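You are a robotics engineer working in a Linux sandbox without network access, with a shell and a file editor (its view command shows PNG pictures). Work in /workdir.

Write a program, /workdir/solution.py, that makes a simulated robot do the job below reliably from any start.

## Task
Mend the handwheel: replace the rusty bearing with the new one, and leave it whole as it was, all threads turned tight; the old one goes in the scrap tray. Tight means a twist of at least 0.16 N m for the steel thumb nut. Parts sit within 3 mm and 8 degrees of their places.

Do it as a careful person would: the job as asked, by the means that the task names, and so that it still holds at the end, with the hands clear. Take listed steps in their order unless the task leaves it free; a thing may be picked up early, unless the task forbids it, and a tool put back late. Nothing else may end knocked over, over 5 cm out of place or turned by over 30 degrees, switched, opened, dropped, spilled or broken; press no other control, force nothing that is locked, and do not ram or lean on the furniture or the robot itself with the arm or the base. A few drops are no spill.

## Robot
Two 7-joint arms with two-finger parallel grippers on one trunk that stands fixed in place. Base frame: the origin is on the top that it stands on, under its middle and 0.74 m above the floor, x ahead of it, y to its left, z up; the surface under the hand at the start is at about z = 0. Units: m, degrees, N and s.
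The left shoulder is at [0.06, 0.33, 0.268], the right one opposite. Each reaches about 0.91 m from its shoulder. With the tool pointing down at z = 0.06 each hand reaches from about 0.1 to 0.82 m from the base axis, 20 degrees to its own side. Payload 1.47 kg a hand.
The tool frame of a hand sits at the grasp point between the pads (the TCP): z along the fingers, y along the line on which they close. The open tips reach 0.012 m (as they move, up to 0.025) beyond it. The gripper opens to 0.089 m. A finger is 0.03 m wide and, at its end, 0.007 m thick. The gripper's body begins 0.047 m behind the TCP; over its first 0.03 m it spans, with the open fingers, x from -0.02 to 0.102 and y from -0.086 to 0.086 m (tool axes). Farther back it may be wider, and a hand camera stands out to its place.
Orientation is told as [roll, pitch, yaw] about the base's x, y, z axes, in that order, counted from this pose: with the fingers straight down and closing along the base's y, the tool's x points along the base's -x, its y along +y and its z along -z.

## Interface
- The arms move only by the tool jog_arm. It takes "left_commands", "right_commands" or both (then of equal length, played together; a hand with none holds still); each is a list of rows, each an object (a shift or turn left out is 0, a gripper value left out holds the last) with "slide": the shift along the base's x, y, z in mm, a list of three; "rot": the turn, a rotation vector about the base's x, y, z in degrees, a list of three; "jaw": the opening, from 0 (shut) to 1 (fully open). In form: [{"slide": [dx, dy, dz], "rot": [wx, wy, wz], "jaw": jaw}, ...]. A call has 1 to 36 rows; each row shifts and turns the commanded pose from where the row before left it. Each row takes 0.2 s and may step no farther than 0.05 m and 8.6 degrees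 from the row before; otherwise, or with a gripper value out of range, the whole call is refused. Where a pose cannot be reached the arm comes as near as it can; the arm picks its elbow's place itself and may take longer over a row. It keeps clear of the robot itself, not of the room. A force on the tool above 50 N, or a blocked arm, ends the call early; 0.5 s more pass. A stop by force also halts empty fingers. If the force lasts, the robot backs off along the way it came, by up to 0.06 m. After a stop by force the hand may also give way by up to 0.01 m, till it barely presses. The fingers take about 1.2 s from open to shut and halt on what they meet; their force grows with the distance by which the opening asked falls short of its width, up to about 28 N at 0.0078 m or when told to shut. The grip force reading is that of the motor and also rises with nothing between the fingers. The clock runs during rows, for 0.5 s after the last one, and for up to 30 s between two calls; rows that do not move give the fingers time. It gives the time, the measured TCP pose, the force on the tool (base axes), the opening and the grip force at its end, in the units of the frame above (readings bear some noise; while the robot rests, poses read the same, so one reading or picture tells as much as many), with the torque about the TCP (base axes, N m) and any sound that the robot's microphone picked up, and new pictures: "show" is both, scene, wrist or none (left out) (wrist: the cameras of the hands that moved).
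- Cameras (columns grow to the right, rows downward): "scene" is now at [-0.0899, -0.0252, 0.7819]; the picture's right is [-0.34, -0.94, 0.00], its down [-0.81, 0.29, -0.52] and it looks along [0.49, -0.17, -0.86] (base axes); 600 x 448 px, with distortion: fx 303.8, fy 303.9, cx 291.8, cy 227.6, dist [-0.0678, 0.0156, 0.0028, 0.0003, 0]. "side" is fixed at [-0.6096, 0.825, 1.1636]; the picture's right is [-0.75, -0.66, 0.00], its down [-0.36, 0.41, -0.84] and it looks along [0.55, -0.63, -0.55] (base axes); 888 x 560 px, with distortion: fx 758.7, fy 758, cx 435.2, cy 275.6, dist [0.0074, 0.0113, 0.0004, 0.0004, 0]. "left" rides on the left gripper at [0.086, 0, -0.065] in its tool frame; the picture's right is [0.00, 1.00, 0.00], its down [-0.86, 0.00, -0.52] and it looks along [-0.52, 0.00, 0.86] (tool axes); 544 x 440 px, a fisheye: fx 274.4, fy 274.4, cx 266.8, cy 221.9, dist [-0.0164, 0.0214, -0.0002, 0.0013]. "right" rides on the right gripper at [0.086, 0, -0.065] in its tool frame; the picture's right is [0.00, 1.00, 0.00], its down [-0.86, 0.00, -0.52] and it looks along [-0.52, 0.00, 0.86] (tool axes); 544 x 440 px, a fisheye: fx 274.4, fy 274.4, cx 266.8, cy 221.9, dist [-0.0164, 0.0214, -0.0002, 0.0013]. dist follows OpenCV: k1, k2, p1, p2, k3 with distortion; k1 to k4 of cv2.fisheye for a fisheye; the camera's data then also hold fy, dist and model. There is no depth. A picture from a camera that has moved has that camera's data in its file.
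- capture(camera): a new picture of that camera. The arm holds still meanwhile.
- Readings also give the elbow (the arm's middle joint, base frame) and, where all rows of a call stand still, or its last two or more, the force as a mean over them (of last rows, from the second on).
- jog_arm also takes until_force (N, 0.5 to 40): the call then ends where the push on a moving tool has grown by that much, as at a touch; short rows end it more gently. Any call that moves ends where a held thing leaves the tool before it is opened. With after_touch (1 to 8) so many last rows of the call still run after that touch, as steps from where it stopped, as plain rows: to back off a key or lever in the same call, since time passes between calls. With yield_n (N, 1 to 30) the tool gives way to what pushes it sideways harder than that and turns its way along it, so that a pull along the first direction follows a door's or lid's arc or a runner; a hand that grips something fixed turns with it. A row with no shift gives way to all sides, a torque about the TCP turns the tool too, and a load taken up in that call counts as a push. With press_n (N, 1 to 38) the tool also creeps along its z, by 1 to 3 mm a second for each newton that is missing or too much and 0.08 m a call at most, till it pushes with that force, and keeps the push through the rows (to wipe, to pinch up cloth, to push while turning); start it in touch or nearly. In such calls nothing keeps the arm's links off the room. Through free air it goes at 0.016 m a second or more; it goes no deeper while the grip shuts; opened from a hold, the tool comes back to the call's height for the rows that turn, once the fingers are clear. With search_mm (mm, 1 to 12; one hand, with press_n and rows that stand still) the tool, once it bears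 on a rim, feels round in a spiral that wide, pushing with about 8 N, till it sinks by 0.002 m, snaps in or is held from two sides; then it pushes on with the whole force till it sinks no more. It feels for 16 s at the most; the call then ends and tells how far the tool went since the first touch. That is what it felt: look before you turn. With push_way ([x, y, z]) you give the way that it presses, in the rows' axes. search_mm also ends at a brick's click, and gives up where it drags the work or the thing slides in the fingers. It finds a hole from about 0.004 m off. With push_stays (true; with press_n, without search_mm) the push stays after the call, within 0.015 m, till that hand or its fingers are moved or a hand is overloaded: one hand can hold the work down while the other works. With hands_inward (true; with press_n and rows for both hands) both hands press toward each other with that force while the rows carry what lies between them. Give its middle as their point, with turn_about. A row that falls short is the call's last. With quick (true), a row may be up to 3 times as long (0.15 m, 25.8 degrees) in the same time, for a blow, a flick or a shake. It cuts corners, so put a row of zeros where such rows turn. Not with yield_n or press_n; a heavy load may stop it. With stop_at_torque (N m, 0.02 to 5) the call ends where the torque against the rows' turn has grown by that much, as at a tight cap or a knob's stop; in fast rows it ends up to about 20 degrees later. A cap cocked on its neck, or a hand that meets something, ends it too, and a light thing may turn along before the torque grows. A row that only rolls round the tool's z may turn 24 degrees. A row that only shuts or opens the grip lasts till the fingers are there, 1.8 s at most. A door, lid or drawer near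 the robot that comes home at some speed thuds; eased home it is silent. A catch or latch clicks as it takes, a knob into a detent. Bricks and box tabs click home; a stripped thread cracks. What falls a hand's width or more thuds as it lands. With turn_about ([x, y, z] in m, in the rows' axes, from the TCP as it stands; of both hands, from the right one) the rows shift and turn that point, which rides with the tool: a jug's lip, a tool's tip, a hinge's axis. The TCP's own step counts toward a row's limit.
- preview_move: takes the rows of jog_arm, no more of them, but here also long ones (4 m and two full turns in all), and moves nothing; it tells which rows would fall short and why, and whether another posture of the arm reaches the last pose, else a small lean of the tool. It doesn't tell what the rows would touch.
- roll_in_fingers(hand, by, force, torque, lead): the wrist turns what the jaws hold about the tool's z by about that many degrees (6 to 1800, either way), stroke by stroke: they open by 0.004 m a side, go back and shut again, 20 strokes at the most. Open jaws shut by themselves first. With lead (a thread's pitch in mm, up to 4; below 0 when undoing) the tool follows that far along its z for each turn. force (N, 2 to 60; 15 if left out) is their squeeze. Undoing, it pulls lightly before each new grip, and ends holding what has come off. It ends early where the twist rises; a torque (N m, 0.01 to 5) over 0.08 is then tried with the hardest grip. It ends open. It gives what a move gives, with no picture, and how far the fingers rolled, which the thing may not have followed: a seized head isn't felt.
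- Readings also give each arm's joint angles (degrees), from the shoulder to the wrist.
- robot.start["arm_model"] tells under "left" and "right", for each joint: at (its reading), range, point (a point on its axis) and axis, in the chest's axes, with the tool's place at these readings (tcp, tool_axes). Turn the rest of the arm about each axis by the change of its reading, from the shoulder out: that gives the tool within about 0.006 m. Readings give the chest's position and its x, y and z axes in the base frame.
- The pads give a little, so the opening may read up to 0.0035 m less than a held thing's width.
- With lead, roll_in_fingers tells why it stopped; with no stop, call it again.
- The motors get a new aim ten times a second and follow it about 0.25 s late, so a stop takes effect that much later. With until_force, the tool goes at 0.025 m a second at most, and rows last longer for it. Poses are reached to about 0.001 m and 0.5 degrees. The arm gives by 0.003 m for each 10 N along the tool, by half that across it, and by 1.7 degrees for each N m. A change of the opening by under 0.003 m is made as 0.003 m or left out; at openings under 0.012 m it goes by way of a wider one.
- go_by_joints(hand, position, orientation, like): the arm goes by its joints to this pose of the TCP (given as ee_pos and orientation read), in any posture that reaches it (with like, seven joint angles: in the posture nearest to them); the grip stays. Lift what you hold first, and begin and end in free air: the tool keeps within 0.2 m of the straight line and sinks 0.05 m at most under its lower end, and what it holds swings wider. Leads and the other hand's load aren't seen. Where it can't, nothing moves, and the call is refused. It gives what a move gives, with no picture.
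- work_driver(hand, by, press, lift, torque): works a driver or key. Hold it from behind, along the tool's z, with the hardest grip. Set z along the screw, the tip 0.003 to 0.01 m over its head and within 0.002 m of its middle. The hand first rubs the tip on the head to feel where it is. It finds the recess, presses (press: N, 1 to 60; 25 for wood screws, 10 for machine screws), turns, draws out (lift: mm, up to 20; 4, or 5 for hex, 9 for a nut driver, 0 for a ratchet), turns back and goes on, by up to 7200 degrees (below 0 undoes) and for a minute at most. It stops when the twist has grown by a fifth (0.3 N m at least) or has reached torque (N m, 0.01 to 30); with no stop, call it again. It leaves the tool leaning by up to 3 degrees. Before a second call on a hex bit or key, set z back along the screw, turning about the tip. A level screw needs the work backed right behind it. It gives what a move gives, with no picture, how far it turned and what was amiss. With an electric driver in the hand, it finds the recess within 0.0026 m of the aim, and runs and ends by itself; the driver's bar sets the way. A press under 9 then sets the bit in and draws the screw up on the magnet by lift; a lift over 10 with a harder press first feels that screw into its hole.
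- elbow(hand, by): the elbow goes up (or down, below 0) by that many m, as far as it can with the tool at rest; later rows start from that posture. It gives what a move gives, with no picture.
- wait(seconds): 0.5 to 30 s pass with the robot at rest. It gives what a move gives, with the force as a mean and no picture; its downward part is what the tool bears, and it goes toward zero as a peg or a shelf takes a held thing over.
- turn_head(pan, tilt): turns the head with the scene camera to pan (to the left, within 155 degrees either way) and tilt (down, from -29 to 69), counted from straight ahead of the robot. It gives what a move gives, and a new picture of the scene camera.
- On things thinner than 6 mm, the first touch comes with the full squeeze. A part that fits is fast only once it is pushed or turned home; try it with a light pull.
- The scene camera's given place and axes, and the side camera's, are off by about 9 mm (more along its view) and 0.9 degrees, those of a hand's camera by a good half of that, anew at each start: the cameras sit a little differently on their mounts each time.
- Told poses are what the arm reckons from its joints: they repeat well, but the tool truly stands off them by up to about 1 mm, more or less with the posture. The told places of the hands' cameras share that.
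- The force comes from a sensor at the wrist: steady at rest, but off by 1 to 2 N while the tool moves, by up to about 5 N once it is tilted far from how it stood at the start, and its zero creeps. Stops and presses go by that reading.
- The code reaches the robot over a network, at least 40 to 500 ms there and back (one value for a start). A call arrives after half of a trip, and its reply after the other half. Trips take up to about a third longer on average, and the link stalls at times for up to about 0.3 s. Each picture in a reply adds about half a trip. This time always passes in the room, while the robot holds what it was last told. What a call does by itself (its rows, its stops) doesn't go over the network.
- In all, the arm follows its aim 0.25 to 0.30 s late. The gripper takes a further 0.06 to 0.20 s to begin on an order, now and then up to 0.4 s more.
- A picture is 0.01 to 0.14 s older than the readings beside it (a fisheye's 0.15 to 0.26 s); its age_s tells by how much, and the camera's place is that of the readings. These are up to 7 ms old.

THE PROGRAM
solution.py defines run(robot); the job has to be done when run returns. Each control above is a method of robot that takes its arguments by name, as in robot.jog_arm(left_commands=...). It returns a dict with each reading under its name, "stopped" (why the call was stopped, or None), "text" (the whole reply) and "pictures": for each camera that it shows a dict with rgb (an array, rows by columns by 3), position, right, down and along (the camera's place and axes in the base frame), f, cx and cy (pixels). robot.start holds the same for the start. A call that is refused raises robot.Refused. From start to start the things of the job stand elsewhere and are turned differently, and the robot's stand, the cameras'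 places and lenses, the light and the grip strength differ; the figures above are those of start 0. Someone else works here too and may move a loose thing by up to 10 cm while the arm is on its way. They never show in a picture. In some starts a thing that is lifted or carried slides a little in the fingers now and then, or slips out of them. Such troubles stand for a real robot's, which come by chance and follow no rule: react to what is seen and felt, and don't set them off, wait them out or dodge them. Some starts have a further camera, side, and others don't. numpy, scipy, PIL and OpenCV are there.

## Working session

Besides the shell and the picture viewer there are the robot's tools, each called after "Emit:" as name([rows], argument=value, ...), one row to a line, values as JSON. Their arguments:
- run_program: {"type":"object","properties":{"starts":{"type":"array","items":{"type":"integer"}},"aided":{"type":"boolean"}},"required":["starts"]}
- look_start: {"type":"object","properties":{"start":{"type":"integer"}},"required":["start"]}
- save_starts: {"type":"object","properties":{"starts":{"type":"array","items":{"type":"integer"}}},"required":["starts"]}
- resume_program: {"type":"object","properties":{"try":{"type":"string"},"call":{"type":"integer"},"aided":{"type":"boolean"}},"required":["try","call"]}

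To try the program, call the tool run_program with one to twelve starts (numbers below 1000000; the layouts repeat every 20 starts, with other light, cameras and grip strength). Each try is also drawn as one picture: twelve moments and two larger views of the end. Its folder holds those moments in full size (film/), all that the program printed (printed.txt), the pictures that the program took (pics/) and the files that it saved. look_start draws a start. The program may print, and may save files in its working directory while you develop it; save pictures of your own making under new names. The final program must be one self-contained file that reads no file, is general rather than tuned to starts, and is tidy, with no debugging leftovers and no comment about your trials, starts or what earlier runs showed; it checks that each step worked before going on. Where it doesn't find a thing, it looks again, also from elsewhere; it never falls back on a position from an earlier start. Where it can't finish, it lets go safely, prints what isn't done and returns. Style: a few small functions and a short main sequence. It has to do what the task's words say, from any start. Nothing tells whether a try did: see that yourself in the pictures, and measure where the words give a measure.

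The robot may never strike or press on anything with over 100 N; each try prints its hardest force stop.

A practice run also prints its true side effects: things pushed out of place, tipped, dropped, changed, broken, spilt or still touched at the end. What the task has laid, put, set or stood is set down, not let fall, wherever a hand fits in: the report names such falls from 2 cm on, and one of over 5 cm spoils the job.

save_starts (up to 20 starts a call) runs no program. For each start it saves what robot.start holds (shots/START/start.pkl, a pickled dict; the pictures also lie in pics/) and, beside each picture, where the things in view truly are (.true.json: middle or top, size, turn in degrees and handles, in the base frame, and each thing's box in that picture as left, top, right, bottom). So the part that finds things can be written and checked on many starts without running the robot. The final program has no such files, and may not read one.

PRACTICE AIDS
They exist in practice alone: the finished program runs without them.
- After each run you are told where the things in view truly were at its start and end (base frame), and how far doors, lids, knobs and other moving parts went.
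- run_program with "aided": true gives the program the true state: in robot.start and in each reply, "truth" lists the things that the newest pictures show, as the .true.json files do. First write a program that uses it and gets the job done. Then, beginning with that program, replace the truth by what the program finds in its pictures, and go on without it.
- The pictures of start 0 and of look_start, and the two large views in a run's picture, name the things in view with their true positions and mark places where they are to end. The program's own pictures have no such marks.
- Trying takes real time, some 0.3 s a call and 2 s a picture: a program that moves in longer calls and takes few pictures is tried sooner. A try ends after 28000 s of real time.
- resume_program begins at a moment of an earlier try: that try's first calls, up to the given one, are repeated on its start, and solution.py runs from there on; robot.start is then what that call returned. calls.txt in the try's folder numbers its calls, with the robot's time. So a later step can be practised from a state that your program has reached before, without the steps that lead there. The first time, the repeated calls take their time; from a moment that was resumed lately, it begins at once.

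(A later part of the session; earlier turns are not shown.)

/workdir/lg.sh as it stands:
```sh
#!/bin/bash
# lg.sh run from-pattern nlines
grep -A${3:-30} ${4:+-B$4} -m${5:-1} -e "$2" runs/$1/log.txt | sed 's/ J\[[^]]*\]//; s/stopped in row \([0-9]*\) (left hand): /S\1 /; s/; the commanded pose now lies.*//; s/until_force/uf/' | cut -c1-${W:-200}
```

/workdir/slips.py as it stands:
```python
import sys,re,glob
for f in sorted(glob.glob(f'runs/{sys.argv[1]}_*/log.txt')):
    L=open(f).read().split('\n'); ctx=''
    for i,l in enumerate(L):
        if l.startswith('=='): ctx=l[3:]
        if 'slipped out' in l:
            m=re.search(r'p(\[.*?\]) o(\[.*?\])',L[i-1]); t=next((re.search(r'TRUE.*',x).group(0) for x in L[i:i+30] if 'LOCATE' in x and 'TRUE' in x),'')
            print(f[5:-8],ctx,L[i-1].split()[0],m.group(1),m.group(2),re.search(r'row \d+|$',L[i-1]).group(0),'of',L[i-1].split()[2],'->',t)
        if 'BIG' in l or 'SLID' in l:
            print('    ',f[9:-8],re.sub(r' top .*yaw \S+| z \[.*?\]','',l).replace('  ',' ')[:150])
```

Emit:
run_program(starts=[35,43,44,45,46,47,48,49,50,51,52,53], aided=true)

```text
start 35: the program ran to its end; ended at 1038 s after 723 calls; force stops 0; side effects: none; picture: runs/023_start35/film.png
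truly, at the start (base frame, m): new bearing middle [0.339, 0.042, 0.007], turned 160.0 degrees; graduated dial middle [0.232, 0.12, 0.086], turned -90.0 degrees; red handwheel middle [0.232, 0.12, 0.13], turned -90.0 degrees; brass washer middle [0.232, 0.12, 0.125], turned -90.0 degrees; steel thumb nut middle [0.232, 0.12, 0.136], turned -90.0 degrees; rusty bearing middle [0.232, 0.12, 0.057], turned -90.0 degrees; scrap tray top [0.22, -0.091, 0.004], turned -24.0 degrees; handwheel leaflet middle [0.538, 0.019, 0.133], turned -79.0 degrees; scrap tray middle [0.22, -0.091, 0.012], turned 156.0 degrees
truly, at the end (base frame, m): 
Trying again: the nut slipped out of the fingers.
Trying again: the nut slipped out of the fingers.
Trying again: the nut did not catch the thread.
Trying again: the nut did not catch the thread.
Trying again: the nut did not catch the thread.
Trying again: the nut did not catch the thread.
Trying again: the nut did not catch the thread.
Trying again: the nut did not catch the thread.
Trying again: the nut did not catch the thread.
Trying again: the nut did not catch the thread.
Trying again: the nut did not catch the thread.
Stopped: the nut keeps getting away. Not done: start the nut, tighten the nut, inspect the handwheel.

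start 43: the program ran to its end; ended at 705 s after 371 calls; force stops 0; side effects: none; picture: runs/023_start43/film.png
truly, at the start (base frame, m): new bearing middle [0.267, 0.02, 0.007], turned -111.0 degrees; graduated dial middle [0.232, 0.12, 0.086], turned -90.0 degrees; red handwheel middle [0.232, 0.12, 0.13], turned -90.0 degrees; brass washer middle [0.232, 0.12, 0.125], turned -90.0 degrees; steel thumb nut middle [0.232, 0.12, 0.136], turned -90.0 degrees; rusty bearing middle [0.232, 0.12, 0.057], turned -90.0 degrees; scrap tray top [0.171, -0.125, 0.004], turned -2.0 degrees; handwheel leaflet middle [0.473, 0.061, 0.133], turned -95.0 degrees; scrap tray middle [0.171, -0.125, 0.012], turned 178.0 degrees
truly, at the end (base frame, m): new bearing middle [0.232, 0.12, 0.057], turned 61.0 degrees; graduated dial middle [0.232, 0.12, 0.086], turned -91.0 degrees; red handwheel middle [0.232, 0.12, 0.13], turned -90.0 degrees; brass washer middle [0.233, 0.12, 0.125], turned -88.0 degrees; steel thumb nut middle [0.232, 0.12, 0.136], turned -39.0 degrees; rusty bearing middle [0.171, -0.125, 0.011], turned -26.0 degrees; scrap tray top [0.171, -0.125, 0.004], turned -2.0 degrees; handwheel leaflet middle [0.473, 0.061, 0.133], turned -95.0 degrees; scrap tray middle [0.171, -0.125, 0.012], turned 178.0 degrees

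start 44: the program ran to its end; ended at 663 s after 388 calls; force stops 0; side effects: none; picture: runs/023_start44/film.png
truly, at the start (base frame, m): new bearing middle [0.092, -0.037, 0.007], turned -113.0 degrees; graduated dial middle [0.232, 0.12, 0.086], turned -90.0 degrees; red handwheel middle [0.232, 0.12, 0.13], turned -90.0 degrees; brass washer middle [0.232, 0.12, 0.125], turned -90.0 degrees; steel thumb nut middle [0.232, 0.12, 0.136], turned -90.0 degrees; rusty bearing middle [0.232, 0.12, 0.057], turned -90.0 degrees; scrap tray top [0.257, -0.097, 0.004], turned 34.0 degrees; handwheel leaflet middle [0.482, 0.126, 0.133], turned -85.0 degrees; scrap tray middle [0.257, -0.097, 0.012], turned -146.0 degrees
truly, at the end (base frame, m): new bearing middle [0.232, 0.12, 0.057], turned -64.0 degrees; graduated dial middle [0.232, 0.12, 0.086], turned -89.0 degrees; red handwheel middle [0.232, 0.12, 0.13], turned -89.0 degrees; brass washer middle [0.233, 0.12, 0.125], turned -89.0 degrees; steel thumb nut middle [0.232, 0.12, 0.136], turned -61.0 degrees; rusty bearing middle [0.258, -0.097, 0.011], turned 13.0 degrees; scrap tray top [0.257, -0.097, 0.004], turned 34.0 degrees; handwheel leaflet middle [0.482, 0.126, 0.133], turned -85.0 degrees; scrap tray middle [0.257, -0.097, 0.012], turned -146.0 degrees
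Trying again: the rusty bearing slipped out of the fingers.

start 45: the program ran to its end; ended at 689 s after 393 calls; force stops 0; side effects: none; picture: runs/023_start45/film.png
truly, at the start (base frame, m): new bearing middle [0.297, -0.096, 0.007], turned 38.0 degrees; graduated dial middle [0.232, -0.03, 0.086], turned -90.0 degrees; red handwheel middle [0.232, -0.03, 0.13], turned -90.0 degrees; brass washer middle [0.232, -0.03, 0.125], turned -90.0 degrees; steel thumb nut middle [0.232, -0.03, 0.136], turned -90.0 degrees; rusty bearing middle [0.232, -0.03, 0.057], turned -90.0 degrees; scrap tray top [0.402, -0.22, 0.004], turned 90.0 degrees; scrap tray middle [0.402, -0.22, 0.012], turned -90.0 degrees; handwheel leaflet middle [0.573, -0.137, 0.133], turned -91.0 degrees
truly, at the end (base frame, m): new bearing middle [0.232, -0.03, 0.057], turned 66.0 degrees; graduated dial middle [0.232, -0.03, 0.086], turned -93.0 degrees; red handwheel middle [0.232, -0.03, 0.13], turned -91.0 degrees; brass washer middle [0.232, -0.03, 0.125], turned -89.0 degrees; steel thumb nut middle [0.232, -0.03, 0.136], turned -57.0 degrees; rusty bearing middle [0.405, -0.219, 0.011], turned 66.0 degrees; scrap tray top [0.402, -0.22, 0.004], turned 90.0 degrees; scrap tray middle [0.402, -0.22, 0.012], turned -90.0 degrees; handwheel leaflet middle [0.573, -0.137, 0.133], turned -91.0 degrees
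Trying again: the new bearing had to be moved first.

start 46: the program ran to its end; ended at 728 s after 474 calls; force stops 0; side effects: none; picture: runs/023_start46/film.png
truly, at the start (base frame, m): new bearing middle [0.238, -0.01, 0.007], turned -114.0 degrees; graduated dial middle [0.282, 0.07, 0.086], turned -90.0 degrees; red handwheel middle [0.282, 0.07, 0.13], turned -90.0 degrees; brass washer middle [0.282, 0.07, 0.125], turned -90.0 degrees; steel thumb nut middle [0.282, 0.07, 0.136], turned -90.0 degrees; rusty bearing middle [0.282, 0.07, 0.057], turned -90.0 degrees; scrap tray top [0.452, -0.12, 0.004], turned 90.0 degrees; scrap tray middle [0.452, -0.12, 0.012], turned -90.0 degrees; handwheel leaflet middle [0.623, 0.062, 0.133], turned -88.0 degrees; short spacer middle [0.332, 0.445, 0.012], turned -90.0 degrees
truly, at the end (base frame, m): new bearing middle [0.282, 0.07, 0.057], turned 55.0 degrees; graduated dial middle [0.282, 0.07, 0.086], turned -92.0 degrees; red handwheel middle [0.282, 0.07, 0.13], turned -90.0 degrees; brass washer middle [0.283, 0.07, 0.125], turned -78.0 degrees; steel thumb nut middle [0.108, -0.325, 0.009], turned 46.0 degrees; rusty bearing middle [0.452, -0.12, 0.011], turned 46.0 degrees; scrap tray top [0.452, -0.12, 0.004], turned 90.0 degrees; scrap tray middle [0.452, -0.12, 0.012], turned -90.0 degrees; handwheel leaflet middle [0.623, 0.062, 0.133], turned -88.0 degrees
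Trying again: the new bearing slipped out of the fingers.
Trying again: the collar slipped out of the fingers.
Trying again: the nut slipped out of the fingers.
Trying again: the nut slipped out of the fingers.
Trying again: the nut did not catch the thread.
Trying again: the nut slipped out of the fingers.
Trying again: the nut slipped out of the fingers.
Trying again: the hand finds no room round the nut.
Stopped: the hand finds no room for the nut. Not done: start the nut, tighten the nut, inspect the handwheel.

start 47: the program ran to its end; ended at 680 s after 400 calls; force stops 0; side effects: none; picture: runs/023_start47/film.png
truly, at the start (base frame, m): new bearing middle [0.218, -0.161, 0.007], turned -73.0 degrees; graduated dial middle [0.232, 0.12, 0.086], turned -90.0 degrees; red handwheel middle [0.232, 0.12, 0.13], turned -90.0 degrees; brass washer middle [0.232, 0.12, 0.125], turned -90.0 degrees; steel thumb nut middle [0.232, 0.12, 0.136], turned -90.0 degrees; rusty bearing middle [0.232, 0.12, 0.057], turned -90.0 degrees; scrap tray top [0.402, -0.07, 0.004], turned 90.0 degrees; handwheel leaflet middle [0.524, 0.23, 0.133], turned -102.0 degrees; scrap tray middle [0.402, -0.07, 0.012], turned -90.0 degrees
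truly, at the end (base frame, m): new bearing middle [0.232, 0.12, 0.057], turned -162.0 degrees; graduated dial middle [0.232, 0.12, 0.086], turned -91.0 degrees; red handwheel middle [0.232, 0.12, 0.13], turned -90.0 degrees; brass washer middle [0.233, 0.121, 0.125], turned -82.0 degrees; steel thumb nut middle [0.232, 0.12, 0.136], turned -40.0 degrees; rusty bearing middle [0.404, -0.069, 0.011], turned 62.0 degrees; scrap tray top [0.402, -0.07, 0.004], turned 90.0 degrees; handwheel leaflet middle [0.524, 0.23, 0.133], turned -102.0 degrees; scrap tray middle [0.402, -0.07, 0.012], turned -90.0 degrees

start 48: the program ran to its end; ended at 634 s after 368 calls; force stops 0; side effects: none; picture: runs/023_start48/film.png
truly, at the start (base frame, m): new bearing middle [0.357, -0.009, 0.007], turned 178.0 degrees; graduated dial middle [0.282, 0.07, 0.086], turned -90.0 degrees; red handwheel middle [0.282, 0.07, 0.13], turned -90.0 degrees; brass washer middle [0.282, 0.07, 0.125], turned -90.0 degrees; steel thumb nut middle [0.282, 0.07, 0.136], turned -90.0 degrees; rusty bearing middle [0.282, 0.07, 0.057], turned -90.0 degrees; scrap tray top [0.452, -0.12, 0.004], turned 90.0 degrees; handwheel leaflet middle [0.538, 0.188, 0.133], turned -90.0 degrees; scrap tray middle [0.452, -0.12, 0.012], turned -90.0 degrees
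truly, at the end (base frame, m): new bearing middle [0.282, 0.07, 0.057], turned -3.0 degrees; graduated dial middle [0.282, 0.07, 0.086], turned -89.0 degrees; red handwheel middle [0.282, 0.07, 0.13], turned -90.0 degrees; brass washer middle [0.283, 0.07, 0.125], turned -138.0 degrees; steel thumb nut middle [0.282, 0.07, 0.136], turned -43.0 degrees; rusty bearing middle [0.452, -0.119, 0.011], turned 45.0 degrees; scrap tray top [0.452, -0.12, 0.004], turned 90.0 degrees; handwheel leaflet middle [0.538, 0.188, 0.133], turned -90.0 degrees; scrap tray middle [0.452, -0.12, 0.012], turned -90.0 degrees

start 49: the program ran to its end; ended at 751 s after 378 calls; force stops 0; side effects: none; picture: runs/023_start49/film.png
truly, at the start (base frame, m): new bearing middle [0.227, -0.042, 0.007], turned 33.0 degrees; graduated dial middle [0.282, 0.07, 0.086], turned -90.0 degrees; red handwheel middle [0.282, 0.07, 0.13], turned -90.0 degrees; brass washer middle [0.282, 0.07, 0.125], turned -90.0 degrees; steel thumb nut middle [0.282, 0.07, 0.136], turned -90.0 degrees; rusty bearing middle [0.282, 0.07, 0.057], turned -90.0 degrees; scrap tray top [0.353, -0.079, 0.004], turned -118.0 degrees; handwheel leaflet middle [0.567, -0.003, 0.133], turned -87.0 degrees; scrap tray middle [0.353, -0.079, 0.012], turned 62.0 degrees; short spacer middle [0.332, 0.445, 0.012], turned -90.0 degrees
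truly, at the end (base frame, m): new bearing middle [0.282, 0.07, 0.057], turned -100.0 degrees; graduated dial middle [0.282, 0.07, 0.086], turned -91.0 degrees; red handwheel middle [0.282, 0.07, 0.13], turned -90.0 degrees; brass washer middle [0.283, 0.07, 0.125], turned -89.0 degrees; steel thumb nut middle [0.282, 0.07, 0.136], turned -46.0 degrees; rusty bearing middle [0.355, -0.079, 0.011], turned 25.0 degrees; scrap tray top [0.353, -0.079, 0.004], turned -118.0 degrees; scrap tray middle [0.353, -0.079, 0.012], turned 62.0 degrees; handwheel leaflet middle [0.567, -0.003, 0.133], turned -87.0 degrees

start 50: the program ran to its end; ended at 686 s after 386 calls; force stops 0; side effects: none; picture: runs/023_start50/film.png
truly, at the start (base frame, m): new bearing middle [0.372, 0.028, 0.007], turned -74.0 degrees; graduated dial middle [0.282, 0.07, 0.086], turned -90.0 degrees; red handwheel middle [0.282, 0.07, 0.13], turned -90.0 degrees; brass washer middle [0.282, 0.07, 0.125], turned -90.0 degrees; steel thumb nut middle [0.282, 0.07, 0.136], turned -90.0 degrees; rusty bearing middle [0.282, 0.07, 0.057], turned -90.0 degrees; scrap tray top [0.452, -0.12, 0.004], turned 90.0 degrees; scrap tray middle [0.452, -0.12, 0.012], turned -90.0 degrees; handwheel leaflet middle [0.639, 0.143, 0.133], turned -89.0 degrees; short spacer middle [0.332, 0.445, 0.012], turned -90.0 degrees; brass gear middle [0.242, 0.46, 0.012], turned -90.0 degrees
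truly, at the end (base frame, m): new bearing middle [0.282, 0.07, 0.057], turned -64.0 degrees; graduated dial middle [0.282, 0.07, 0.086], turned -90.0 degrees; red handwheel middle [0.282, 0.07, 0.13], turned -90.0 degrees; brass washer middle [0.282, 0.071, 0.125], turned -79.0 degrees; steel thumb nut middle [0.282, 0.07, 0.136], turned -48.0 degrees; rusty bearing middle [0.453, -0.119, 0.011], turned 42.0 degrees; scrap tray top [0.452, -0.12, 0.004], turned 90.0 degrees; scrap tray middle [0.452, -0.12, 0.012], turned -90.0 degrees; handwheel leaflet middle [0.639, 0.143, 0.133], turned -89.0 degrees
Trying again: the collar slipped out of the fingers.

start 51: the program ran to its end; ended at 765 s after 377 calls; force stops 0; side effects: none; picture: runs/023_start51/film.png
truly, at the start (base frame, m): new bearing middle [0.282, 0.021, 0.007], turned 25.0 degrees; black collar middle [0.182, 0.07, 0.07], turned -90.0 degrees; graduated dial middle [0.182, 0.07, 0.086], turned -90.0 degrees; red handwheel middle [0.182, 0.07, 0.13], turned -90.0 degrees; brass washer middle [0.182, 0.07, 0.125], turned -90.0 degrees; steel thumb nut middle [0.182, 0.07, 0.136], turned -90.0 degrees; rusty bearing middle [0.182, 0.07, 0.057], turned -90.0 degrees; scrap tray top [0.251, -0.101, 0.004], turned -76.0 degrees; handwheel leaflet middle [0.471, 0.053, 0.133], turned -76.0 degrees; scrap tray middle [0.251, -0.101, 0.012], turned 104.0 degrees
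truly, at the end (base frame, m): new bearing middle [0.182, 0.07, 0.057], turned 149.0 degrees; black collar middle [0.182, 0.07, 0.07], turned -90.0 degrees; graduated dial middle [0.182, 0.07, 0.086], turned -89.0 degrees; red handwheel middle [0.182, 0.07, 0.13], turned -90.0 degrees; brass washer middle [0.183, 0.07, 0.125], turned -88.0 degrees; steel thumb nut middle [0.182, 0.07, 0.136], turned -58.0 degrees; rusty bearing middle [0.251, -0.101, 0.011], turned -77.0 degrees; scrap tray top [0.251, -0.101, 0.004], turned -76.0 degrees; scrap tray middle [0.251, -0.101, 0.012], turned 104.0 degrees; handwheel leaflet middle [0.471, 0.053, 0.133], turned -76.0 degrees

start 52: the program ran to its end; ended at 803 s after 407 calls; force stops 0; side effects: none; picture: runs/023_start52/film.png
truly, at the start (base frame, m): new bearing middle [0.037, -0.175, 0.007], turned -126.0 degrees; black collar middle [0.132, 0.02, 0.07], turned -90.0 degrees; graduated dial middle [0.132, 0.02, 0.086], turned -90.0 degrees; red handwheel middle [0.132, 0.02, 0.13], turned -90.0 degrees; brass washer middle [0.132, 0.02, 0.125], turned -90.0 degrees; steel thumb nut middle [0.132, 0.02, 0.136], turned -90.0 degrees; rusty bearing middle [0.132, 0.02, 0.057], turned -90.0 degrees; scrap tray top [0.302, -0.17, 0.004], turned 90.0 degrees; handwheel leaflet middle [0.474, 0.006, 0.133], turned -87.0 degrees; scrap tray middle [0.302, -0.17, 0.012], turned -90.0 degrees
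truly, at the end (base frame, m): new bearing middle [0.132, 0.02, 0.057], turned -83.0 degrees; black collar middle [0.132, 0.02, 0.07], turned -90.0 degrees; graduated dial middle [0.132, 0.02, 0.086], turned -89.0 degrees; red handwheel middle [0.132, 0.02, 0.13], turned -90.0 degrees; brass washer middle [0.133, 0.02, 0.125], turned -90.0 degrees; steel thumb nut middle [0.132, 0.02, 0.136], turned -43.0 degrees; rusty bearing middle [0.304, -0.17, 0.011], turned 73.0 degrees; scrap tray top [0.302, -0.17, 0.004], turned 90.0 degrees; scrap tray middle [0.302, -0.17, 0.012], turned -90.0 degrees; handwheel leaflet middle [0.474, 0.006, 0.133], turned -87.0 degrees
Trying again: the nut slipped out of the fingers.
Trying again: the new bearing slipped out of the fingers.

start 53: the program ran to its end; ended at 697 s after 369 calls; force stops 0; side effects: none; picture: runs/023_start53/film.png
truly, at the start (base frame, m): new bearing middle [0.386, -0.128, 0.007], turned -171.0 degrees; graduated dial middle [0.282, -0.03, 0.086], turned -90.0 degrees; red handwheel middle [0.282, -0.03, 0.13], turned -90.0 degrees; brass washer middle [0.282, -0.03, 0.125], turned -90.0 degrees; steel thumb nut middle [0.282, -0.03, 0.136], turned -90.0 degrees; rusty bearing middle [0.282, -0.03, 0.057], turned -90.0 degrees; scrap tray top [0.231, -0.184, 0.004], turned 85.0 degrees; handwheel leaflet middle [0.589, 0.053, 0.133], turned -85.0 degrees; scrap tray middle [0.231, -0.184, 0.012], turned -95.0 degrees
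truly, at the end (base frame, m): new bearing middle [0.282, -0.03, 0.057], turned -174.0 degrees; graduated dial middle [0.282, -0.03, 0.086], turned -92.0 degrees; red handwheel middle [0.282, -0.03, 0.13], turned -90.0 degrees; brass washer middle [0.283, -0.03, 0.125], turned 179.0 degrees; steel thumb nut middle [0.282, -0.03, 0.136], turned -112.0 degrees; rusty bearing middle [0.23, -0.184, 0.011], turned -119.0 degrees; scrap tray top [0.231, -0.184, 0.004], turned 85.0 degrees; scrap tray middle [0.231, -0.184, 0.012], turned -95.0 degrees; handwheel leaflet middle [0.589, 0.053, 0.133], turned -85.0 degrees
```

```bash
cd /workdir && python3 slips.py 023 | cut -c1-200; grep -n "slipped out" runs/023_start35/log.txt; W=230 ./lg.sh 023_start35 "nut slipped" 75 12
```

```text
023_start35 park nut #86 [0.4007, 0.3507, 0.2095] [0.3, -0.1, -176.4] row 11 of jog11 -> TRUE [0.347, 0.317, 0.009] yaw -60.0 tilt 180 z [0.0, 0.017]
     start35  GRIP nut #109 point [-0.1 -0. 10.5] fit [-0.1 -0. 11.6] 0.0 lean 0.0 -> 0.0 m0.55 tilt 180 OFF [-5.1 0.2 0.2] BIG
     start35  GRIP washer #130 point [-0.4 0. 16.9] fit [-0.4 0. 17. ] 0.0 lean 0.0 -> 0.0 m0.95 tilt 0 OFF [1. 1.3 1.3] BIG
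     start35  GRIP rusty bearing #204 point [ 0.5 -0. 17.1] fit [-1.4 0. 15.5] 0.0 SLID lean 30.0 -> 30.0 m0.91 tilt 1 OFF [-0.8 0.7 -0.5]
     start35  GRIP new bearing #229 point [ 0.9 -0. 16.6] fit [ 0.5 -0. 17.3] 0.0 lean 30.2 -> 30.2 m0.85 tilt 0 OFF [1.6 1. 1.8] BIG
023_start35 lift nut #342 [0.4007, 0.3513, 0.2102] [0.1, 0.1, -161.8] row 8 of jog8 -> TRUE [0.402, 0.357, 0.009] yaw -49.0 tilt 180 z [0.0, 0.017]
     start35  GRIP nut #365 point [-0.3 -0. 11.7] fit [-0.3 0. 13.5] 0.0 lean 0.0 -> 0.0 m0.43 tilt 180 OFF [-3.5 -1.6 1. ] BIG
     start35  GRIP nut #367 point [-0.3 0. 13.5] fit [-0.3 0. 13.8] 0.0 lean 0.0 -> 0.0 m0.43 tilt 180 OFF [-3.5 -0.8 -0.9] BIG
     start35  GRIP nut #378 point [-0.3 0. 13.8] fit [-0.3 0.  7.5] 0.0 SLID lean 0.0 -> 0.0 m0.30 tilt 178 OFF [-2.8 1.5 -2. ] BIG
     start35  GRIP nut #381 point [-0.3 0.  7.5] fit [-0.3 0. 13.1] 0.0 SLID lean 0.0 -> 0.0 m0.59 tilt 180 OFF [-2.8 0.7 4.2] BIG
     start35  GRIP nut #405 point [ 0.6 -0. 11. ] fit [ 0.6 0. 13.9] 0.0 SLID lean -0.1 -> -0.1 m0.40 tilt 180 OFF [-3.1 -0.9 0.1] BIG
     start35  GRIP nut #407 point [ 0.6 0. 13.9] fit [ 0.6 0. 13.6] 0.0 lean -0.1 -> -0.1 m0.40 tilt 180 OFF [-2. -0.8 -2.6] BIG
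     start35  GRIP nut #418 point [ 0.6 0. 13.6] fit [ 0.5 -0.  6.8] 0.0 SLID lean -0.1 -> -0.1 m0.28 tilt 178 OFF [-1.6 0.9 -2. ] BIG
     start35  GRIP nut #421 point [ 0.5 -0.  6.8] fit [ 0.6 -0. 12.8] 0.0 SLID lean -0.1 -> -0.1 m0.62 tilt 179 OFF [-1.3 0.5 4.1] BIG
     start35  GRIP nut #446 point [-0.1 -0. 10.6] fit [-0.1 0. 13.3] 0.0 SLID lean -0.3 -> -0.3 m0.38 tilt 180 OFF [-2.6 -1.  0.6] BIG
     start35  GRIP nut #448 point [-0.1 0. 13.3] fit [-0.1 0. 12.9] 0.0 lean -0.3 -> -0.3 m0.38 tilt 180 OFF [-3. -1. -2.4] BIG
     start35  GRIP nut #459 point [-0.1 0. 12.9] fit [-0.2 0.  4.3] 0.0 SLID lean -0.3 -> -0.3 m0.13 tilt 174 OFF [-1.8 1.1 -2.4] BIG
     start35  GRIP nut #462 point [-0.2 0.  4.3] fit [-0.1 0. 12.3] 0.0 SLID lean -0.3 -> -0.3 m0.64 tilt 176 OFF [-2.1 1.  6.1] BIG
     start35  GRIP nut #500 point [-0.8 -0. 11.9] fit [-0.7 -0. 14. ] 0.0 SLID lean -0.1 -> -0.1 m0.44 tilt 179 OFF [-3.3 -0.5 -0.2] BIG
     start35  GRIP nut #502 point [-0.7 -0. 14. ] fit [-0.7 -0. 13.6] 0.0 lean -0.1 -> -0.1 m0.43 tilt 179 OFF [-3. -1.1 -1.4] BIG
     start35  GRIP nut #512 point [-0.7 -0. 13.6] fit [-0.8 -0.  6.8] 0.0 SLID lean -0.1 -> -0.1 m0.26 tilt 179 OFF [-2.7 0.8 -1.5] BIG
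     start35  GRIP nut #515 point [-0.8 -0.  6.8] fit [-0.8 -0. 13. ] 0.0 SLID lean -0.1 -> -0.1 m0.62 tilt 180 OFF [-2.5 1.  4.6] BIG
     start35  GRIP nut #538 point [-0. -0. 11.4] fit [-0.  0. 14.1] 0.0 SLID lean 0.0 -> 0.0 m0.38 tilt 180 OFF [-2.6 -1.3 1. ] BIG
     start35  GRIP nut #540 point [-0.  0. 14.1] fit [-0.  0. 14.4] 0.0 lean 0.0 -> 0.0 m0.39 tilt 180 OFF [-3. -1.5 -2.4] BIG
     start35  GRIP nut #551 point [-0.  0. 14.4] fit [-0.  0.  7.5] 0.0 SLID lean 0.0 -> 0.0 m0.31 tilt 179 OFF [-2.1 0.5 -2.2] BIG
     start35  GRIP nut #554 point [-0.  0.  7.5] fit [-0.  0. 13.4] 0.0 SLID lean 0.0 -> 0.0 m0.63 tilt 179 OFF [-1.3 1.  4. ] BIG
     start35  GRIP nut #578 point [-0.5 0. 10.7] fit [-0.5 -0. 12.7] 0.0 SLID lean 0.3 -> 0.3 m0.41 tilt 179 OFF [-2.9 -0.6 0.1] BIG
     start35  GRIP nut #580 point [-0.5 -0. 12.7] fit [-0.5 -0. 13. ] 0.0 lean 0.3 -> 0.3 m0.40 tilt 179 OFF [-2.8 -1.1 -1.5] BIG
     start35  GRIP nut #591 point [-0.5 -0. 13. ] fit [-0.5 -0.  6.9] 0.0 SLID lean 0.3 -> 0.3 m0.30 tilt 179 OFF [-2.3 0.7 -1.6] BIG
     start35  GRIP nut #594 point [-0.5 -0.  6.9] fit [-0.5 -0. 12. ] 0.0 SLID lean 0.3 -> 0.3 m0.63 tilt 180 OFF [-2.2 0.2 3.5] BIG
     start35  GRIP nut #619 point [ 0.5 0. 10.7] fit [ 0.5 0. 13.2] 0.0 SLID lean -0.1 -> -0.1 m0.39 tilt 179 OFF [-2.8 -1.5 -0. ] BIG
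     start35  GRIP nut #621 point [ 0.5 0. 13.2] fit [ 0.5 0. 13.2] 0.0 lean -0.1 -> -0.1 m0.40 tilt 179 OFF [-2.3 -1.4 -2.2] BIG
     start35  GRIP nut #632 point [ 0.5 0. 13.2] fit [0.5 0. 6.4] 0.0 SLID lean -0.1 -> -0.1 m0.25 tilt 176 OFF [-2.2 0.7 -2.2] BIG
     start35  GRIP nut #635 point [0.5 0. 6.4] fit [ 0.5 0. 12.7] 0.0 SLID lean -0.1 -> -0.1 m0.66 tilt 179 OFF [-2.1 1.2 4.3] BIG
     start35  GRIP nut #659 point [-0.3 -0. 10.4] fit [-0.3 0. 13. ] 0.0 SLID lean 0.1 -> 0.1 m0.43 tilt 179 OFF [-2.6 -0.4 0.8] BIG
     start35  GRIP nut #661 point [-0.3 0. 13. ] fit [-0.3 0. 13.1] 0.0 lean 0.1 -> 0.1 m0.42 tilt 179 OFF [-2.5 -1.1 -1.8] BIG
     start35  GRIP nut #672 point [-0.3 0. 13.1] fit [-0.3 0.  6.6] 0.0 SLID lean 0.1 -> 0.1 m0.30 tilt 179 OFF [-1.6 0.8 -2.4] BIG
     start35  GRIP nut #675 point [-0.3 0.  6.6] fit [-0.3 0. 12.2] 0.0 SLID lean 0.1 -> 0.1 m0.58 tilt 180 OFF [-1.7 1.3 3.7] BIG
     start35  GRIP nut #699 point [ 0.2 0. 11.3] fit [ 0.2 -0. 13.9] 0.0 SLID lean 0.0 -> 0.0 m0.43 tilt 180 OFF [-2.5 -1.3 0. ] BIG
     start35  GRIP nut #701 point [ 0.2 -0. 13.9] fit [ 0.2 0. 13.9] 0.0 lean 0.0 -> 0.0 m0.40 tilt 180 OFF [-2.6 -1.1 -2. ] BIG
     start35  GRIP nut #711 point [ 0.2 0. 13.9] fit [0.2 0. 7.4] 0.0 SLID lean 0.0 -> 0.0 m0.28 tilt 179 OFF [-1.5 1.3 -2.6] BIG
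     start35  GRIP nut #714 point [0.2 0. 7.4] fit [ 0.2 0. 13.1] 0.0 SLID lean 0.0 -> 0.0 m0.61 tilt 180 OFF [-1.7 1.1 3.8] BIG
     start44  GRIP wheel #123 point [12.1 0. 13.6] fit [12.1 0. 20.4] 0.3 SLID lean -0.1 -> -0.1 m0.81 tilt 1 OFF [-0.1 0.1 5.9] BIG
023_start44 lift rusty bearing #176 [0.24, 0.1241, 0.1418] [0.2, 29.9, 24.6] row 14 of jog21 -> 
     start45  GRIP new bearing #225 point [ 0.6 0. 17.2] fit [ 1. -0. 18.] 0.0 lean 30.1 -> 30.1 m0.80 tilt 1 OFF [ 2.3 -0.2 0.6] BIG
     start46  GRIP collar #160 point [-0.1 -0. 14.3] fit [-0.1 0. 16.3] 0.0 lean 0.0 -> 0.0 m0.89 tilt 0 OFF [-0.3 -1.  2.6] BIG
023_start46 lift new bearing #196 [0.2287, -0.0175, 0.2085] [0.2, 29.6, -137.8] row 8 of jog8 -> TRUE [0.231, -0.001, 0.007] yaw -124.0 tilt 0 z [0.0, 0.014]
023_start46 lift collar #239 [0.4195, 0.11, 0.21] [-0.1, -0.1, 103.2] row 8 of jog8 -> TRUE [0.449, 0.103, 0.006] yaw -99.0 tilt 0 z [0.0, 0.012]
023_start46 lift nut #349 [0.2804, -0.109, 0.126] [-0.1, 0.0, 116.4] row 4 of jog8 -> TRUE [0.283, -0.104, 0.009] yaw -165.0 tilt 0 z [0.0, 0.017]
023_start46 lift nut #367 [0.2814, -0.1034, 0.1704] [0.0, 0.0, 117.0] row 6 of jog8 -> TRUE [0.236, -0.125, 0.009] yaw 36.0 tilt 180 z [0.0, 0.017]
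     start46  GRIP nut #388 point [-0.4 -0. 11.2] fit [-0.4 -0. 12.3] 0.0 lean 0.2 -> 0.2 m0.37 tilt 179 OFF [-3.7 0.7 -0.4] BIG
     start46  GRIP nut #390 point [-0.4 -0. 12.3] fit [-0.4 -0. 12.3] 0.0 lean 0.2 -> 0.2 m0.35 tilt 180 OFF [-3.6 0.9 -1.1] BIG
     start46  GRIP nut #400 point [-0.4 -0. 12.3] fit [-0.4 -0. 14.9] 0.0 SLID lean 0.2 -> 0.2 m0.71 tilt 180 OFF [-3. -1.  1.8] BIG
023_start46 lift nut #422 [0.2799, -0.1095, 0.1457] [-0.1, 0.3, 116.3] row 5 of jog8 -> TRUE [0.294, -0.103, 0.009] yaw 54.0 tilt 180 z [0.0, 0.017]
     start46  GRIP nut #443 point [ 0.5 0. 11.2] fit [ 0.5 -0. 12.3] 0.0 lean -0.1 -> -0.1 m0.35 tilt 180 OFF [-3.6 0.4 0.3] BIG
     start46  GRIP nut #445 point [ 0.5 -0. 12.3] fit [ 0.5 -0. 12.1] 0.0 lean -0.1 -> -0.1 m0.35 tilt 180 OFF [-3.9 0.7 -1.2] BIG
023_start46 park nut #454 [0.2799, -0.1105, 0.2093] [-0.2, 0.0, 116.7] row 13 of jog13 -> TRUE [0.108, -0.325, 0.009] yaw 46.0 tilt 0 z [0.0, 0.017]
     start47  GRIP washer #127 point [-0.3 0. 17.4] fit [-0.3 0. 17.2] 0.0 lean -0.3 -> -0.3 m0.97 tilt 0 OFF [ 0.3 -1.  2.2] BIG
     start47  GRIP wheel #143 point [11.9 0. 12.9] fit [11.9 0. 20. ] 0.2 SLID lean -0.1 -> -0.1 m0.81 tilt 1 OFF [0.2 0.2 6.7] BIG
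     start48  GRIP washer #292 point [-0.6 0. 21. ] fit [-0.6 0. 20.6] 0.0 lean 0.1 -> 0.1 m0.92 tilt 0 OFF [ 1.6 -0.3 -1.7] BIG
023_start50 lift collar #154 [0.2818, 0.0705, 0.1194] [-0.1, -0.3, 130.8] row 7 of jog18 -> 
023_start52 lift nut #83 [0.1319, 0.0207, 0.1786] [0.3, -0.1, -146.9] row 3 of jog3 -> 
     start52  GRIP nut #108 point [-0.1 0. 11. ] fit [-0.1 0. 13.2] 0.0 SLID lean 0.4 -> 0.4 m1.00 tilt 0 OFF [ 1.5 -0.1 1.8] BIG
023_start52 lift new bearing #217 [0.0424, -0.1666, 0.1698] [0.0, 29.9, 57.5] row 6 of jog8 -> TRUE [-0.06, -0.098, 0.007] yaw -128.0 tilt 180 z [0.0, 0.014]
     start52  GRIP new bearing #239 point [ 0.5 0. 17. ] fit [ 1.5 0. 15.5] 0.0 lean 29.8 -> 29.8 m0.80 tilt 180 OFF [ 1.4 -0.3 0.3] BIG
     start52  GRIP new bearing #241 point [ 1.5 0. 15.5] fit [ 1.2 -0. 15.5] 0.0 lean 29.8 -> 29.8 m0.81 tilt 180 OFF [ 0.2 -0.1 2. ] BIG
     start53  GRIP new bearing #204 point [ 0.1 -0. 17.9] fit [ 0.9 -0. 16.9] 0.0 lean 29.8 -> 29.8 m0.80 tilt 0 OFF [ 2. -0. -0.7] BIG
96:Trying again: the nut slipped out of the fingers.
369:Trying again: the nut slipped out of the fingers.
  #76 145s jog2  p[0.2327, 0.119, 0.1634] o[0.1, -0.1, -120.2] F[-2.5, -4.7, -7.4] M[-0.2, -0.05, -0.04] g0.0317 
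  #77 146s jog1  p[0.2327, 0.1189, 0.1634] o[0.1, -0.1, -120.2] F[-4.7, -1.7, -0.2] M[-0.09, 0.05, -0.03] g0.0317 
  #78 150s jog11  jaw0.044 p[0.2333, 0.1201, 0.1633] o[0.1, 0.0, 19.4] F[0.4, 0.0, -0.4] M[0.0, 0.06, 0.0] g0.0440 
  #79 152s jog1  jaw0.000 p[0.2331, 0.1196, 0.1633] o[0.0, 0.1, 19.3] F[1.0, -2.1, 0.0] M[-0.05, 0.06, 0.02] g0.0312 
  #80 154s jog11  p[0.2329, 0.1196, 0.1643] o[0.2, -0.2, -120.4] F[-0.8, -2.6, -0.4] M[-0.06, 0.1, 0.0] g0.0307 
  #81 156s jog2  p[0.2332, 0.1199, 0.1672] o[0.3, -0.1, -120.4] F[0.6, 0.0, -1.4] M[0.0, 0.08, 0.0] g0.0307 
== lift nut
  #82 157s jog3 uf=12 p[0.2334, 0.1207, 0.1784] o[0.2, -0.1, -120.4] F[0.3, -0.2, -1.0] M[0.03, 0.04, -0.01] g0.0307 
  #83 158s jog3  p[0.2332, 0.1206, 0.2108] o[-0.2, 0.1, -120.5] F[0.5, -0.1, -1.1] M[0.01, 0.08, 0.0] g0.0307 
== park nut
 PLAN nut [0.4    0.35   0.0175] yaw 183 swing 0 2.5s
  #86 162s jog11  p[0.4007, 0.3507, 0.2095] o[0.3, -0.1, -176.4] F[0.1, -0.6, -0.3] M[0.1, 0.02, 0.0] g0.0000 heard: thud S11 the held thing left the tool
Trying again: the nut slipped out of the fingers.
== recover nut
  #87 164s jog1  jaw0.048 p[0.4005, 0.3506, 0.2094] o[0.2, -0.1, -176.3] F[0.0, -0.4, -0.2] M[0.06, -0.01, 0.0] g0.0477 
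== search nut
  #89 166s jog5  p[0.4003, 0.3508, 0.3099] o[0.2, -0.1, -176.4] F[0.1, -0.5, -0.5] M[0.09, 0.01, 0.0] g0.0477 
  #90 169s jog12  p[0.4206, 0.4002, 0.3097] o[-0.3, 25.0, 100.9] F[0.4, -0.5, -0.3] M[0.05, 0.01, -0.03] g0.0477 
  #91 170s elb0 by=0.2 p[0.4205, 0.4003, 0.3096] o[-0.3, 25.0, 101.0] F[0.1, -0.2, -0.8] M[-0.01, -0.04, -0.01] g0.0477 left hand out of reach, approached as far as the arm can: row 1
 LOCATE nut #92 [0.35   0.32   0.0175] -> [0.3476 0.3183 0.0175] 164.3 m0.99 TRUE [0.347, 0.317, 0.009] yaw -60.0 tilt 180 z [0.0, 0.017]
== reach nut 
  #93 171s jog1  jaw0.048 p[0.4205, 0.4002, 0.3098] o[-0.3, 25.0, 101.0] F[-0.1, -0.5, -0.7] M[0.02, -0.06, 0.0] g0.0477 
 PLAN nut [0.3476 0.3183 0.0175] yaw 193 swing 15 0.3s
  #96 173s jog5  p[0.4208, 0.4006, 0.2103] o[0.2, 24.9, 101.0] F[0.3, -0.2, -0.3] M[0.01, 0.0, -0.02] g0.0477 
  #97 176s jog13  p[0.3476, 0.3173, 0.2099] o[0.0, -0.1, -167.2] F[0.1, -0.3, -0.4] M[0.06, 0.02, 0.0] g0.0477 
 LOCATE nut #98 [0.3476 0.3183 0.0175] -> [0.3492 0.3186 0.0175] 164.3 m1.00 TRUE [0.347, 0.317, 0.009] yaw -60.0 tilt 180 z [0.0, 0.017]
  #99 178s jog6  p[0.3485, 0.3187, 0.0683] o[0.1, 0.0, -167.7] F[0.3, -0.7, -0.4] M[0.1, 0.04, 0.01] g0.0477 
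 LOCATE nut #100 [0.3492 0.3186 0.0175] -> [0.3511 0.319  0.0175] 164.3 m0.91 TRUE [0.347, 0.317, 0.009] yaw -60.0 tilt 180 z [0.0, 0.017]
  #101 180s jog2  p[0.3513, 0.3189, 0.0541] o[0.1, 0.0, -167.2] F[0.3, -0.6, -0.2] M[0.09, 0.05, 0.0] g0.0477 
  #102 181s jog4 uf=5 p[0.3515, 0.3189, 0.0348] o[0.1, 0.0, -167.2] F[0.3, -0.3, 0.0] M[0.05, 0.05, 0.01] g0.0477 
  #103 182s jog3 uf=4 p[0.3514, 0.3188, 0.0279] o[0.1, 0.0, -167.2] F[0.5, -0.2, 0.0] M[0.04, 0.08, 0.0] g0.0477 
  #104 184s jog1  jaw0.000 p[0.3513, 0.3188, 0.028] o[0.1, 0.0, -167.2] F[0.5, -0.5, 0.3] M[0.06, 0.07, 0.0] g0.0312 
== lift nut
  #105 186s jog8  p[0.351, 0.319, 0.2104] o[-0.1, 0.1, -167.2] F[0.3, 0.1, -0.9] M[0.01, 0.03, 0.01] g0.0312 
== park nut
 PLAN nut [0.4    0.35   0.0175] yaw 183 swing 0 1.5s
  #108 188s jog3  p[0.4002, 0.3505, 0.2094] o[-0.1, 0.0, -176.5] F[-0.1, -0.2, -0.7] M[0.03, -0.02, 0.0] g0.0312 
 GRIP nut #109 point [-0.1 -0.  10.5] fit [-0.1 -0.  11.6] 0.0  lean 0.0 -> 0.0 m0.55 top [0.4001 0.3505 0.1978] TRUE [0.395, 0.35, 0.19] yaw -70.0 tilt 180 z [0.181, 0.199] OFF [-5.1  0.2  0.2] BIG
  #110 191s jog7  p[0.4003, 0.3497, 0.0592] o[-0.1, -0.1, -176.5] F[0.1, 0.0, -0.9] M[0.0, 0.02, 0.0] g0.0312 
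  #111 195s jog18 uf=3 p[0.4006, 0.3496, 0.028] o[-0.1, 0.0, -176.5] F[0.6, -0.2, -0.1] M[0.04, 0.04, 0.01] g0.0312 S17 TOUCH
  #112 196s jog1  jaw0.044 p[0.4005, 0.3496, 0.0279] o[-0.1, 0.0, -176.5] F[0.4, -0.2, 0.0] M[0.03, 0.05, 0.0] g0.0435 
  #113 198s jog8  p[0.3997, 0.3492, 0.2102] o[-0.1, 0.0, -176.5] F[0.4, 0.0, -0.2] M[0.0, 0.07, -0.01] g0.0435 
== reach washer 
  #114 200s jog1  jaw0.046 p[0.3998, 0.3492, 0.2101] o[-0.1, 0.0, -176.5] F[0.4, -0.3, -0.4] M[0.05, 0.06, 0.0] g0.0464 
 PLAN washer [0.2332 0.1203 0.127 ] yaw 175 swing 45 0.6s
  #117 203s jog11  p[0.233, 0.1207, 0.2096] o[0.2, 0.1, 174.6] F[0.2, -0.5, -0.2] M[0.08, 0.03, 0.0] g0.0464 
  #118 204s jog2  p[0.2334, 0.1204, 0.1798] o[0.2, 0.0, 174.1] F[0.1, -0.1, 0.0] M[0.01, 0.02, 0.0] g0.0464 
  #119 206s jog6 uf=5 p[0.2332, 0.1205, 0.152] o[0.2, 0.0, 174.1] F[-0.4, -0.2, -0.1] M[0.02, -0.06, 0.01] g0.0464 
  #120 207s jog3 uf=4 p[0.2334, 0.12, 0.1455] o[0.2, 0.0, 174.1] F[-0.2, -0.5, 0.0] M[0.08, -0.03, 0.0] g0.0464 
  #121 208s jog1  jaw0.000 p[0.2335, 0.12, 0.1456] o[0.2, 0.0, 174.1] F[0.2, -0.1, 0.3] M[0.05, 0.03, 0.0] g0.0296 
== lift washer
  #122 210s jog6 uf=12 p[0.2336, 0.1204, 0.1737] o[0.2, 0.0, 174.1] F[0.2, -0.5, -0.5] M[0.07, 0.03, -0.01] g0.0296 
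  #123 212s jog3  p[0.2338, 0.1207, 0.2096] o[-0.3, 0.0, 174.1] F[-0.1, -0.2, -0.3] M[0.03, -0.01, 0.0] g0.0296 
== park washer
 PLAN washer [ 0.38  -0.05   0.005] yaw 25 swing -105 2.6s
  #126 217s jog20  p[0.3802, -0.0505, 0.2096] o[0.2, -0.1, 25.4] F[0.3, -0.3, -0.4] M[0.04, 0.06, 0.0] g0.0296 
 GRIP washer #127 point [-0.4 -0.  18.6] fit [-0.4  0.  16.9] 0.0  lean 0.0 -> 0.0 m0.89 top [ 0.3805 -0.0503  0.1927] TRUE [0.38, -0.05, 0.189] yaw 121.0 tilt 0 z [0.186, 0.191] OFF [ 0.4  0.5 -0.5]
  #128 220s jog7  p[0.3789, -0.0495, 0.0518] o[0.0, 0.2, 25.0] F[-0.1, -0.5, -0.6] M[0.08, -0.01, 0.0] g0.0296 
  #129 223s jog18 uf=3 p[0.3792, -0.0499, 0.0257] o[0.0, 0.2, 25.0] F[0.2, -0.4, 0.1] M[0.1, 0.03, 0.01] g0.0296 S16 TOUCH
 GRIP washer #130 point [-0.4  0.  16.9] fit [-0.4  0.  17. ] 0.0  lean 0.0 -> 0.0 m0.95 top [ 0.3795 -0.0498  0.0087] TRUE [0.378, -0.049, 0.005] yaw 121.0 tilt 0 z [0.002, 0.007] OFF [1.  1.3 1.3] BIG
  #131 225s jog1  jaw0.042 p[0.3793, -0.0499, 0.0256] o[0.0, 0.2, 25.0] F[0.4, -0.6, -0.1] M[0.08, 0.07, 0.01] g0.0416 
  #132 227s jog8  p[0.3795, -0.0499, 0.2092] o[-0.1, 0.1, 25.0] F[0.2, -0.2, -0.3] M[0.03, 0.03, 0.0] g0.0416 
== reach wheel 
  #133 228s jog1  jaw0.050 p[0.3795, -0.0499, 0.2091] o[0.0, 0.1, 25.0] F[0.4, -0.3, -0.2] M[0.05, 0.05, 0.0] g0.0496 
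 PLAN wheel [0.2332 0.1203 0.1128] yaw 1 swing -129 0.3s
  #136 231s jog9  p[0.245, 0.121, 0.2103] o[-0.2, 0.1, 0.5] F[0.4, -0.4, -0.2] M[0.07, 0.05, 0.0] g0.0496 
  #137 232s jog2  p[0.2451, 0.1196, 0.1913] o[0.3, 0.1, 1.0] F[0.3, -0.5, 0.5] M[0.07, 0.04, 0.0] g0.0496 
  #138 235s jog12 uf=5 p[0.2449, 0.1211, 0.132] o[0.3, 0.1, 1.0] F[0.1, -0.5, -0.2] M[0.08, 0.01, 0.0] g0.0496 
  #139 236s jog2 uf=4 p[0.2451, 0.1206, 0.1268] o[0.3, 0.1, 1.0] F[0.3, -0.2, 0.1] M[0.03, 0.04, 0.0] g0.0496 
  #140 238s jog1  jaw0.000 p[0.2452, 0.12, 0.1269] o[0.2, 0.0, 1.0] F[0.3, -2.8, -0.4] M[0.0, 0.05, 0.01] g0.0339 
== lift wheel
  #141 241s jog11 uf=12 p[0.2455, 0.1207, 0.1804] o[0.3, 0.0, 1.0] F[-0.3, -0.2, -3.4] M[0.04, -0.07, 0.0] g0.0339 
  #142 242s jog2  p[0.2457, 0.1205, 0.2101] o[-0.2, 0.0, 1.0] F[0.3, -0.5, -3.0] M[0.08, 0.01, 0.0] g0.0339 
== park wheel
 PLAN wheel [0.32   0.27   0.0168] yaw 152 swing -15 2.7s
  #145 248s jog20  p[0.3099, 0.2761, 0.2106] o[-0.1, -0.1, 151.9] F[0.0, -0.3, -3.1] M[0.06, 0.02, 0.0] g0.0339 
 GRIP wheel #146 point [12.   0.  14.1] fit [12.  -0.  14.7] -0.6  lean 0.0 -> 0.0 m0.75 top [0.3205 0.2705 0.1958] TRUE [0.32, 0.27, 0.213] yaw 62.0 tilt 0 z [0.179, 0.248] OFF [-0.2  0.6  0.7]
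  #147 250s jog6  p[0.3084, 0.275, 0.0613] o[-0.1, -0.1, 151.9] F[0.2, 0.1, -2.9] M[0.0, 0.05, -0.01] g0.0339 
  #148 254s jog18 uf=3 p[0.3106, 0.2757, 0.031] o[0.0, -0.1, 151.9] F[0.4, -0.2, -2.8] M[0.05, 0.08, 0.0] g0.0339 S18 TOUCH
  #149 256s jog1  jaw0.046 p[0.3107, 0.2757, 0.031] o[-0.1, -0.1, 151.9] F[0.6, -0.6, -0.1] M[0.08, 0.08, 0.0] g0.0464 
  #150 258s jog7  p[0.3107, 0.2759, 0.2096] o[-0.1, 0.0, 151.9] F[0.3, -0.2, -0.2] M[0.04, 0.04, -0.01] g0.0464 
== reach dial 
  #151 259s jog1  jaw0.074 p[0.3107, 0.276, 0.2096] o[0.4, 0.1, 151.9] F[0.3, 0.0, -0.1] M[0.0, 0.04, -0.01] g0.0744 
 PLAN dial [0.2332 0.1203 0.096 ] yaw 130 swing 0 0.3s
  #154 262s jog7  p[0.233, 0.1197, 0.2104] o[-0.2, -0.1, 129.6] F[0.0, -0.1, 0.1] M[0.01, -0.01, 0.0] g0.0744 
  #155 263s elb0 by=0.2 p[0.2332, 0.12, 0.2099] o[0.0, -0.1, 129.7] F[0.2, -0.4, -0.1] M[0.06, 0.03, 0.0] g0.0744 left hand out of reach, approached as far as the arm can: row 1
  #156 264s jog2  p[0.2333, 0.1201, 0.1916] o[0.0, -0.1, 129.7] F[0.3, -0.2, 0.4] M[0.03, 0.04, -0.01] g0.0744 
  #157 268s jog17 uf=5 p[0.2335, 0.1203, 0.1063] o[0.0, -0.2, 129.7] F[0.3, -0.4, 0.3] M[0.05, 0.04, 0.0] g0.0744 
```

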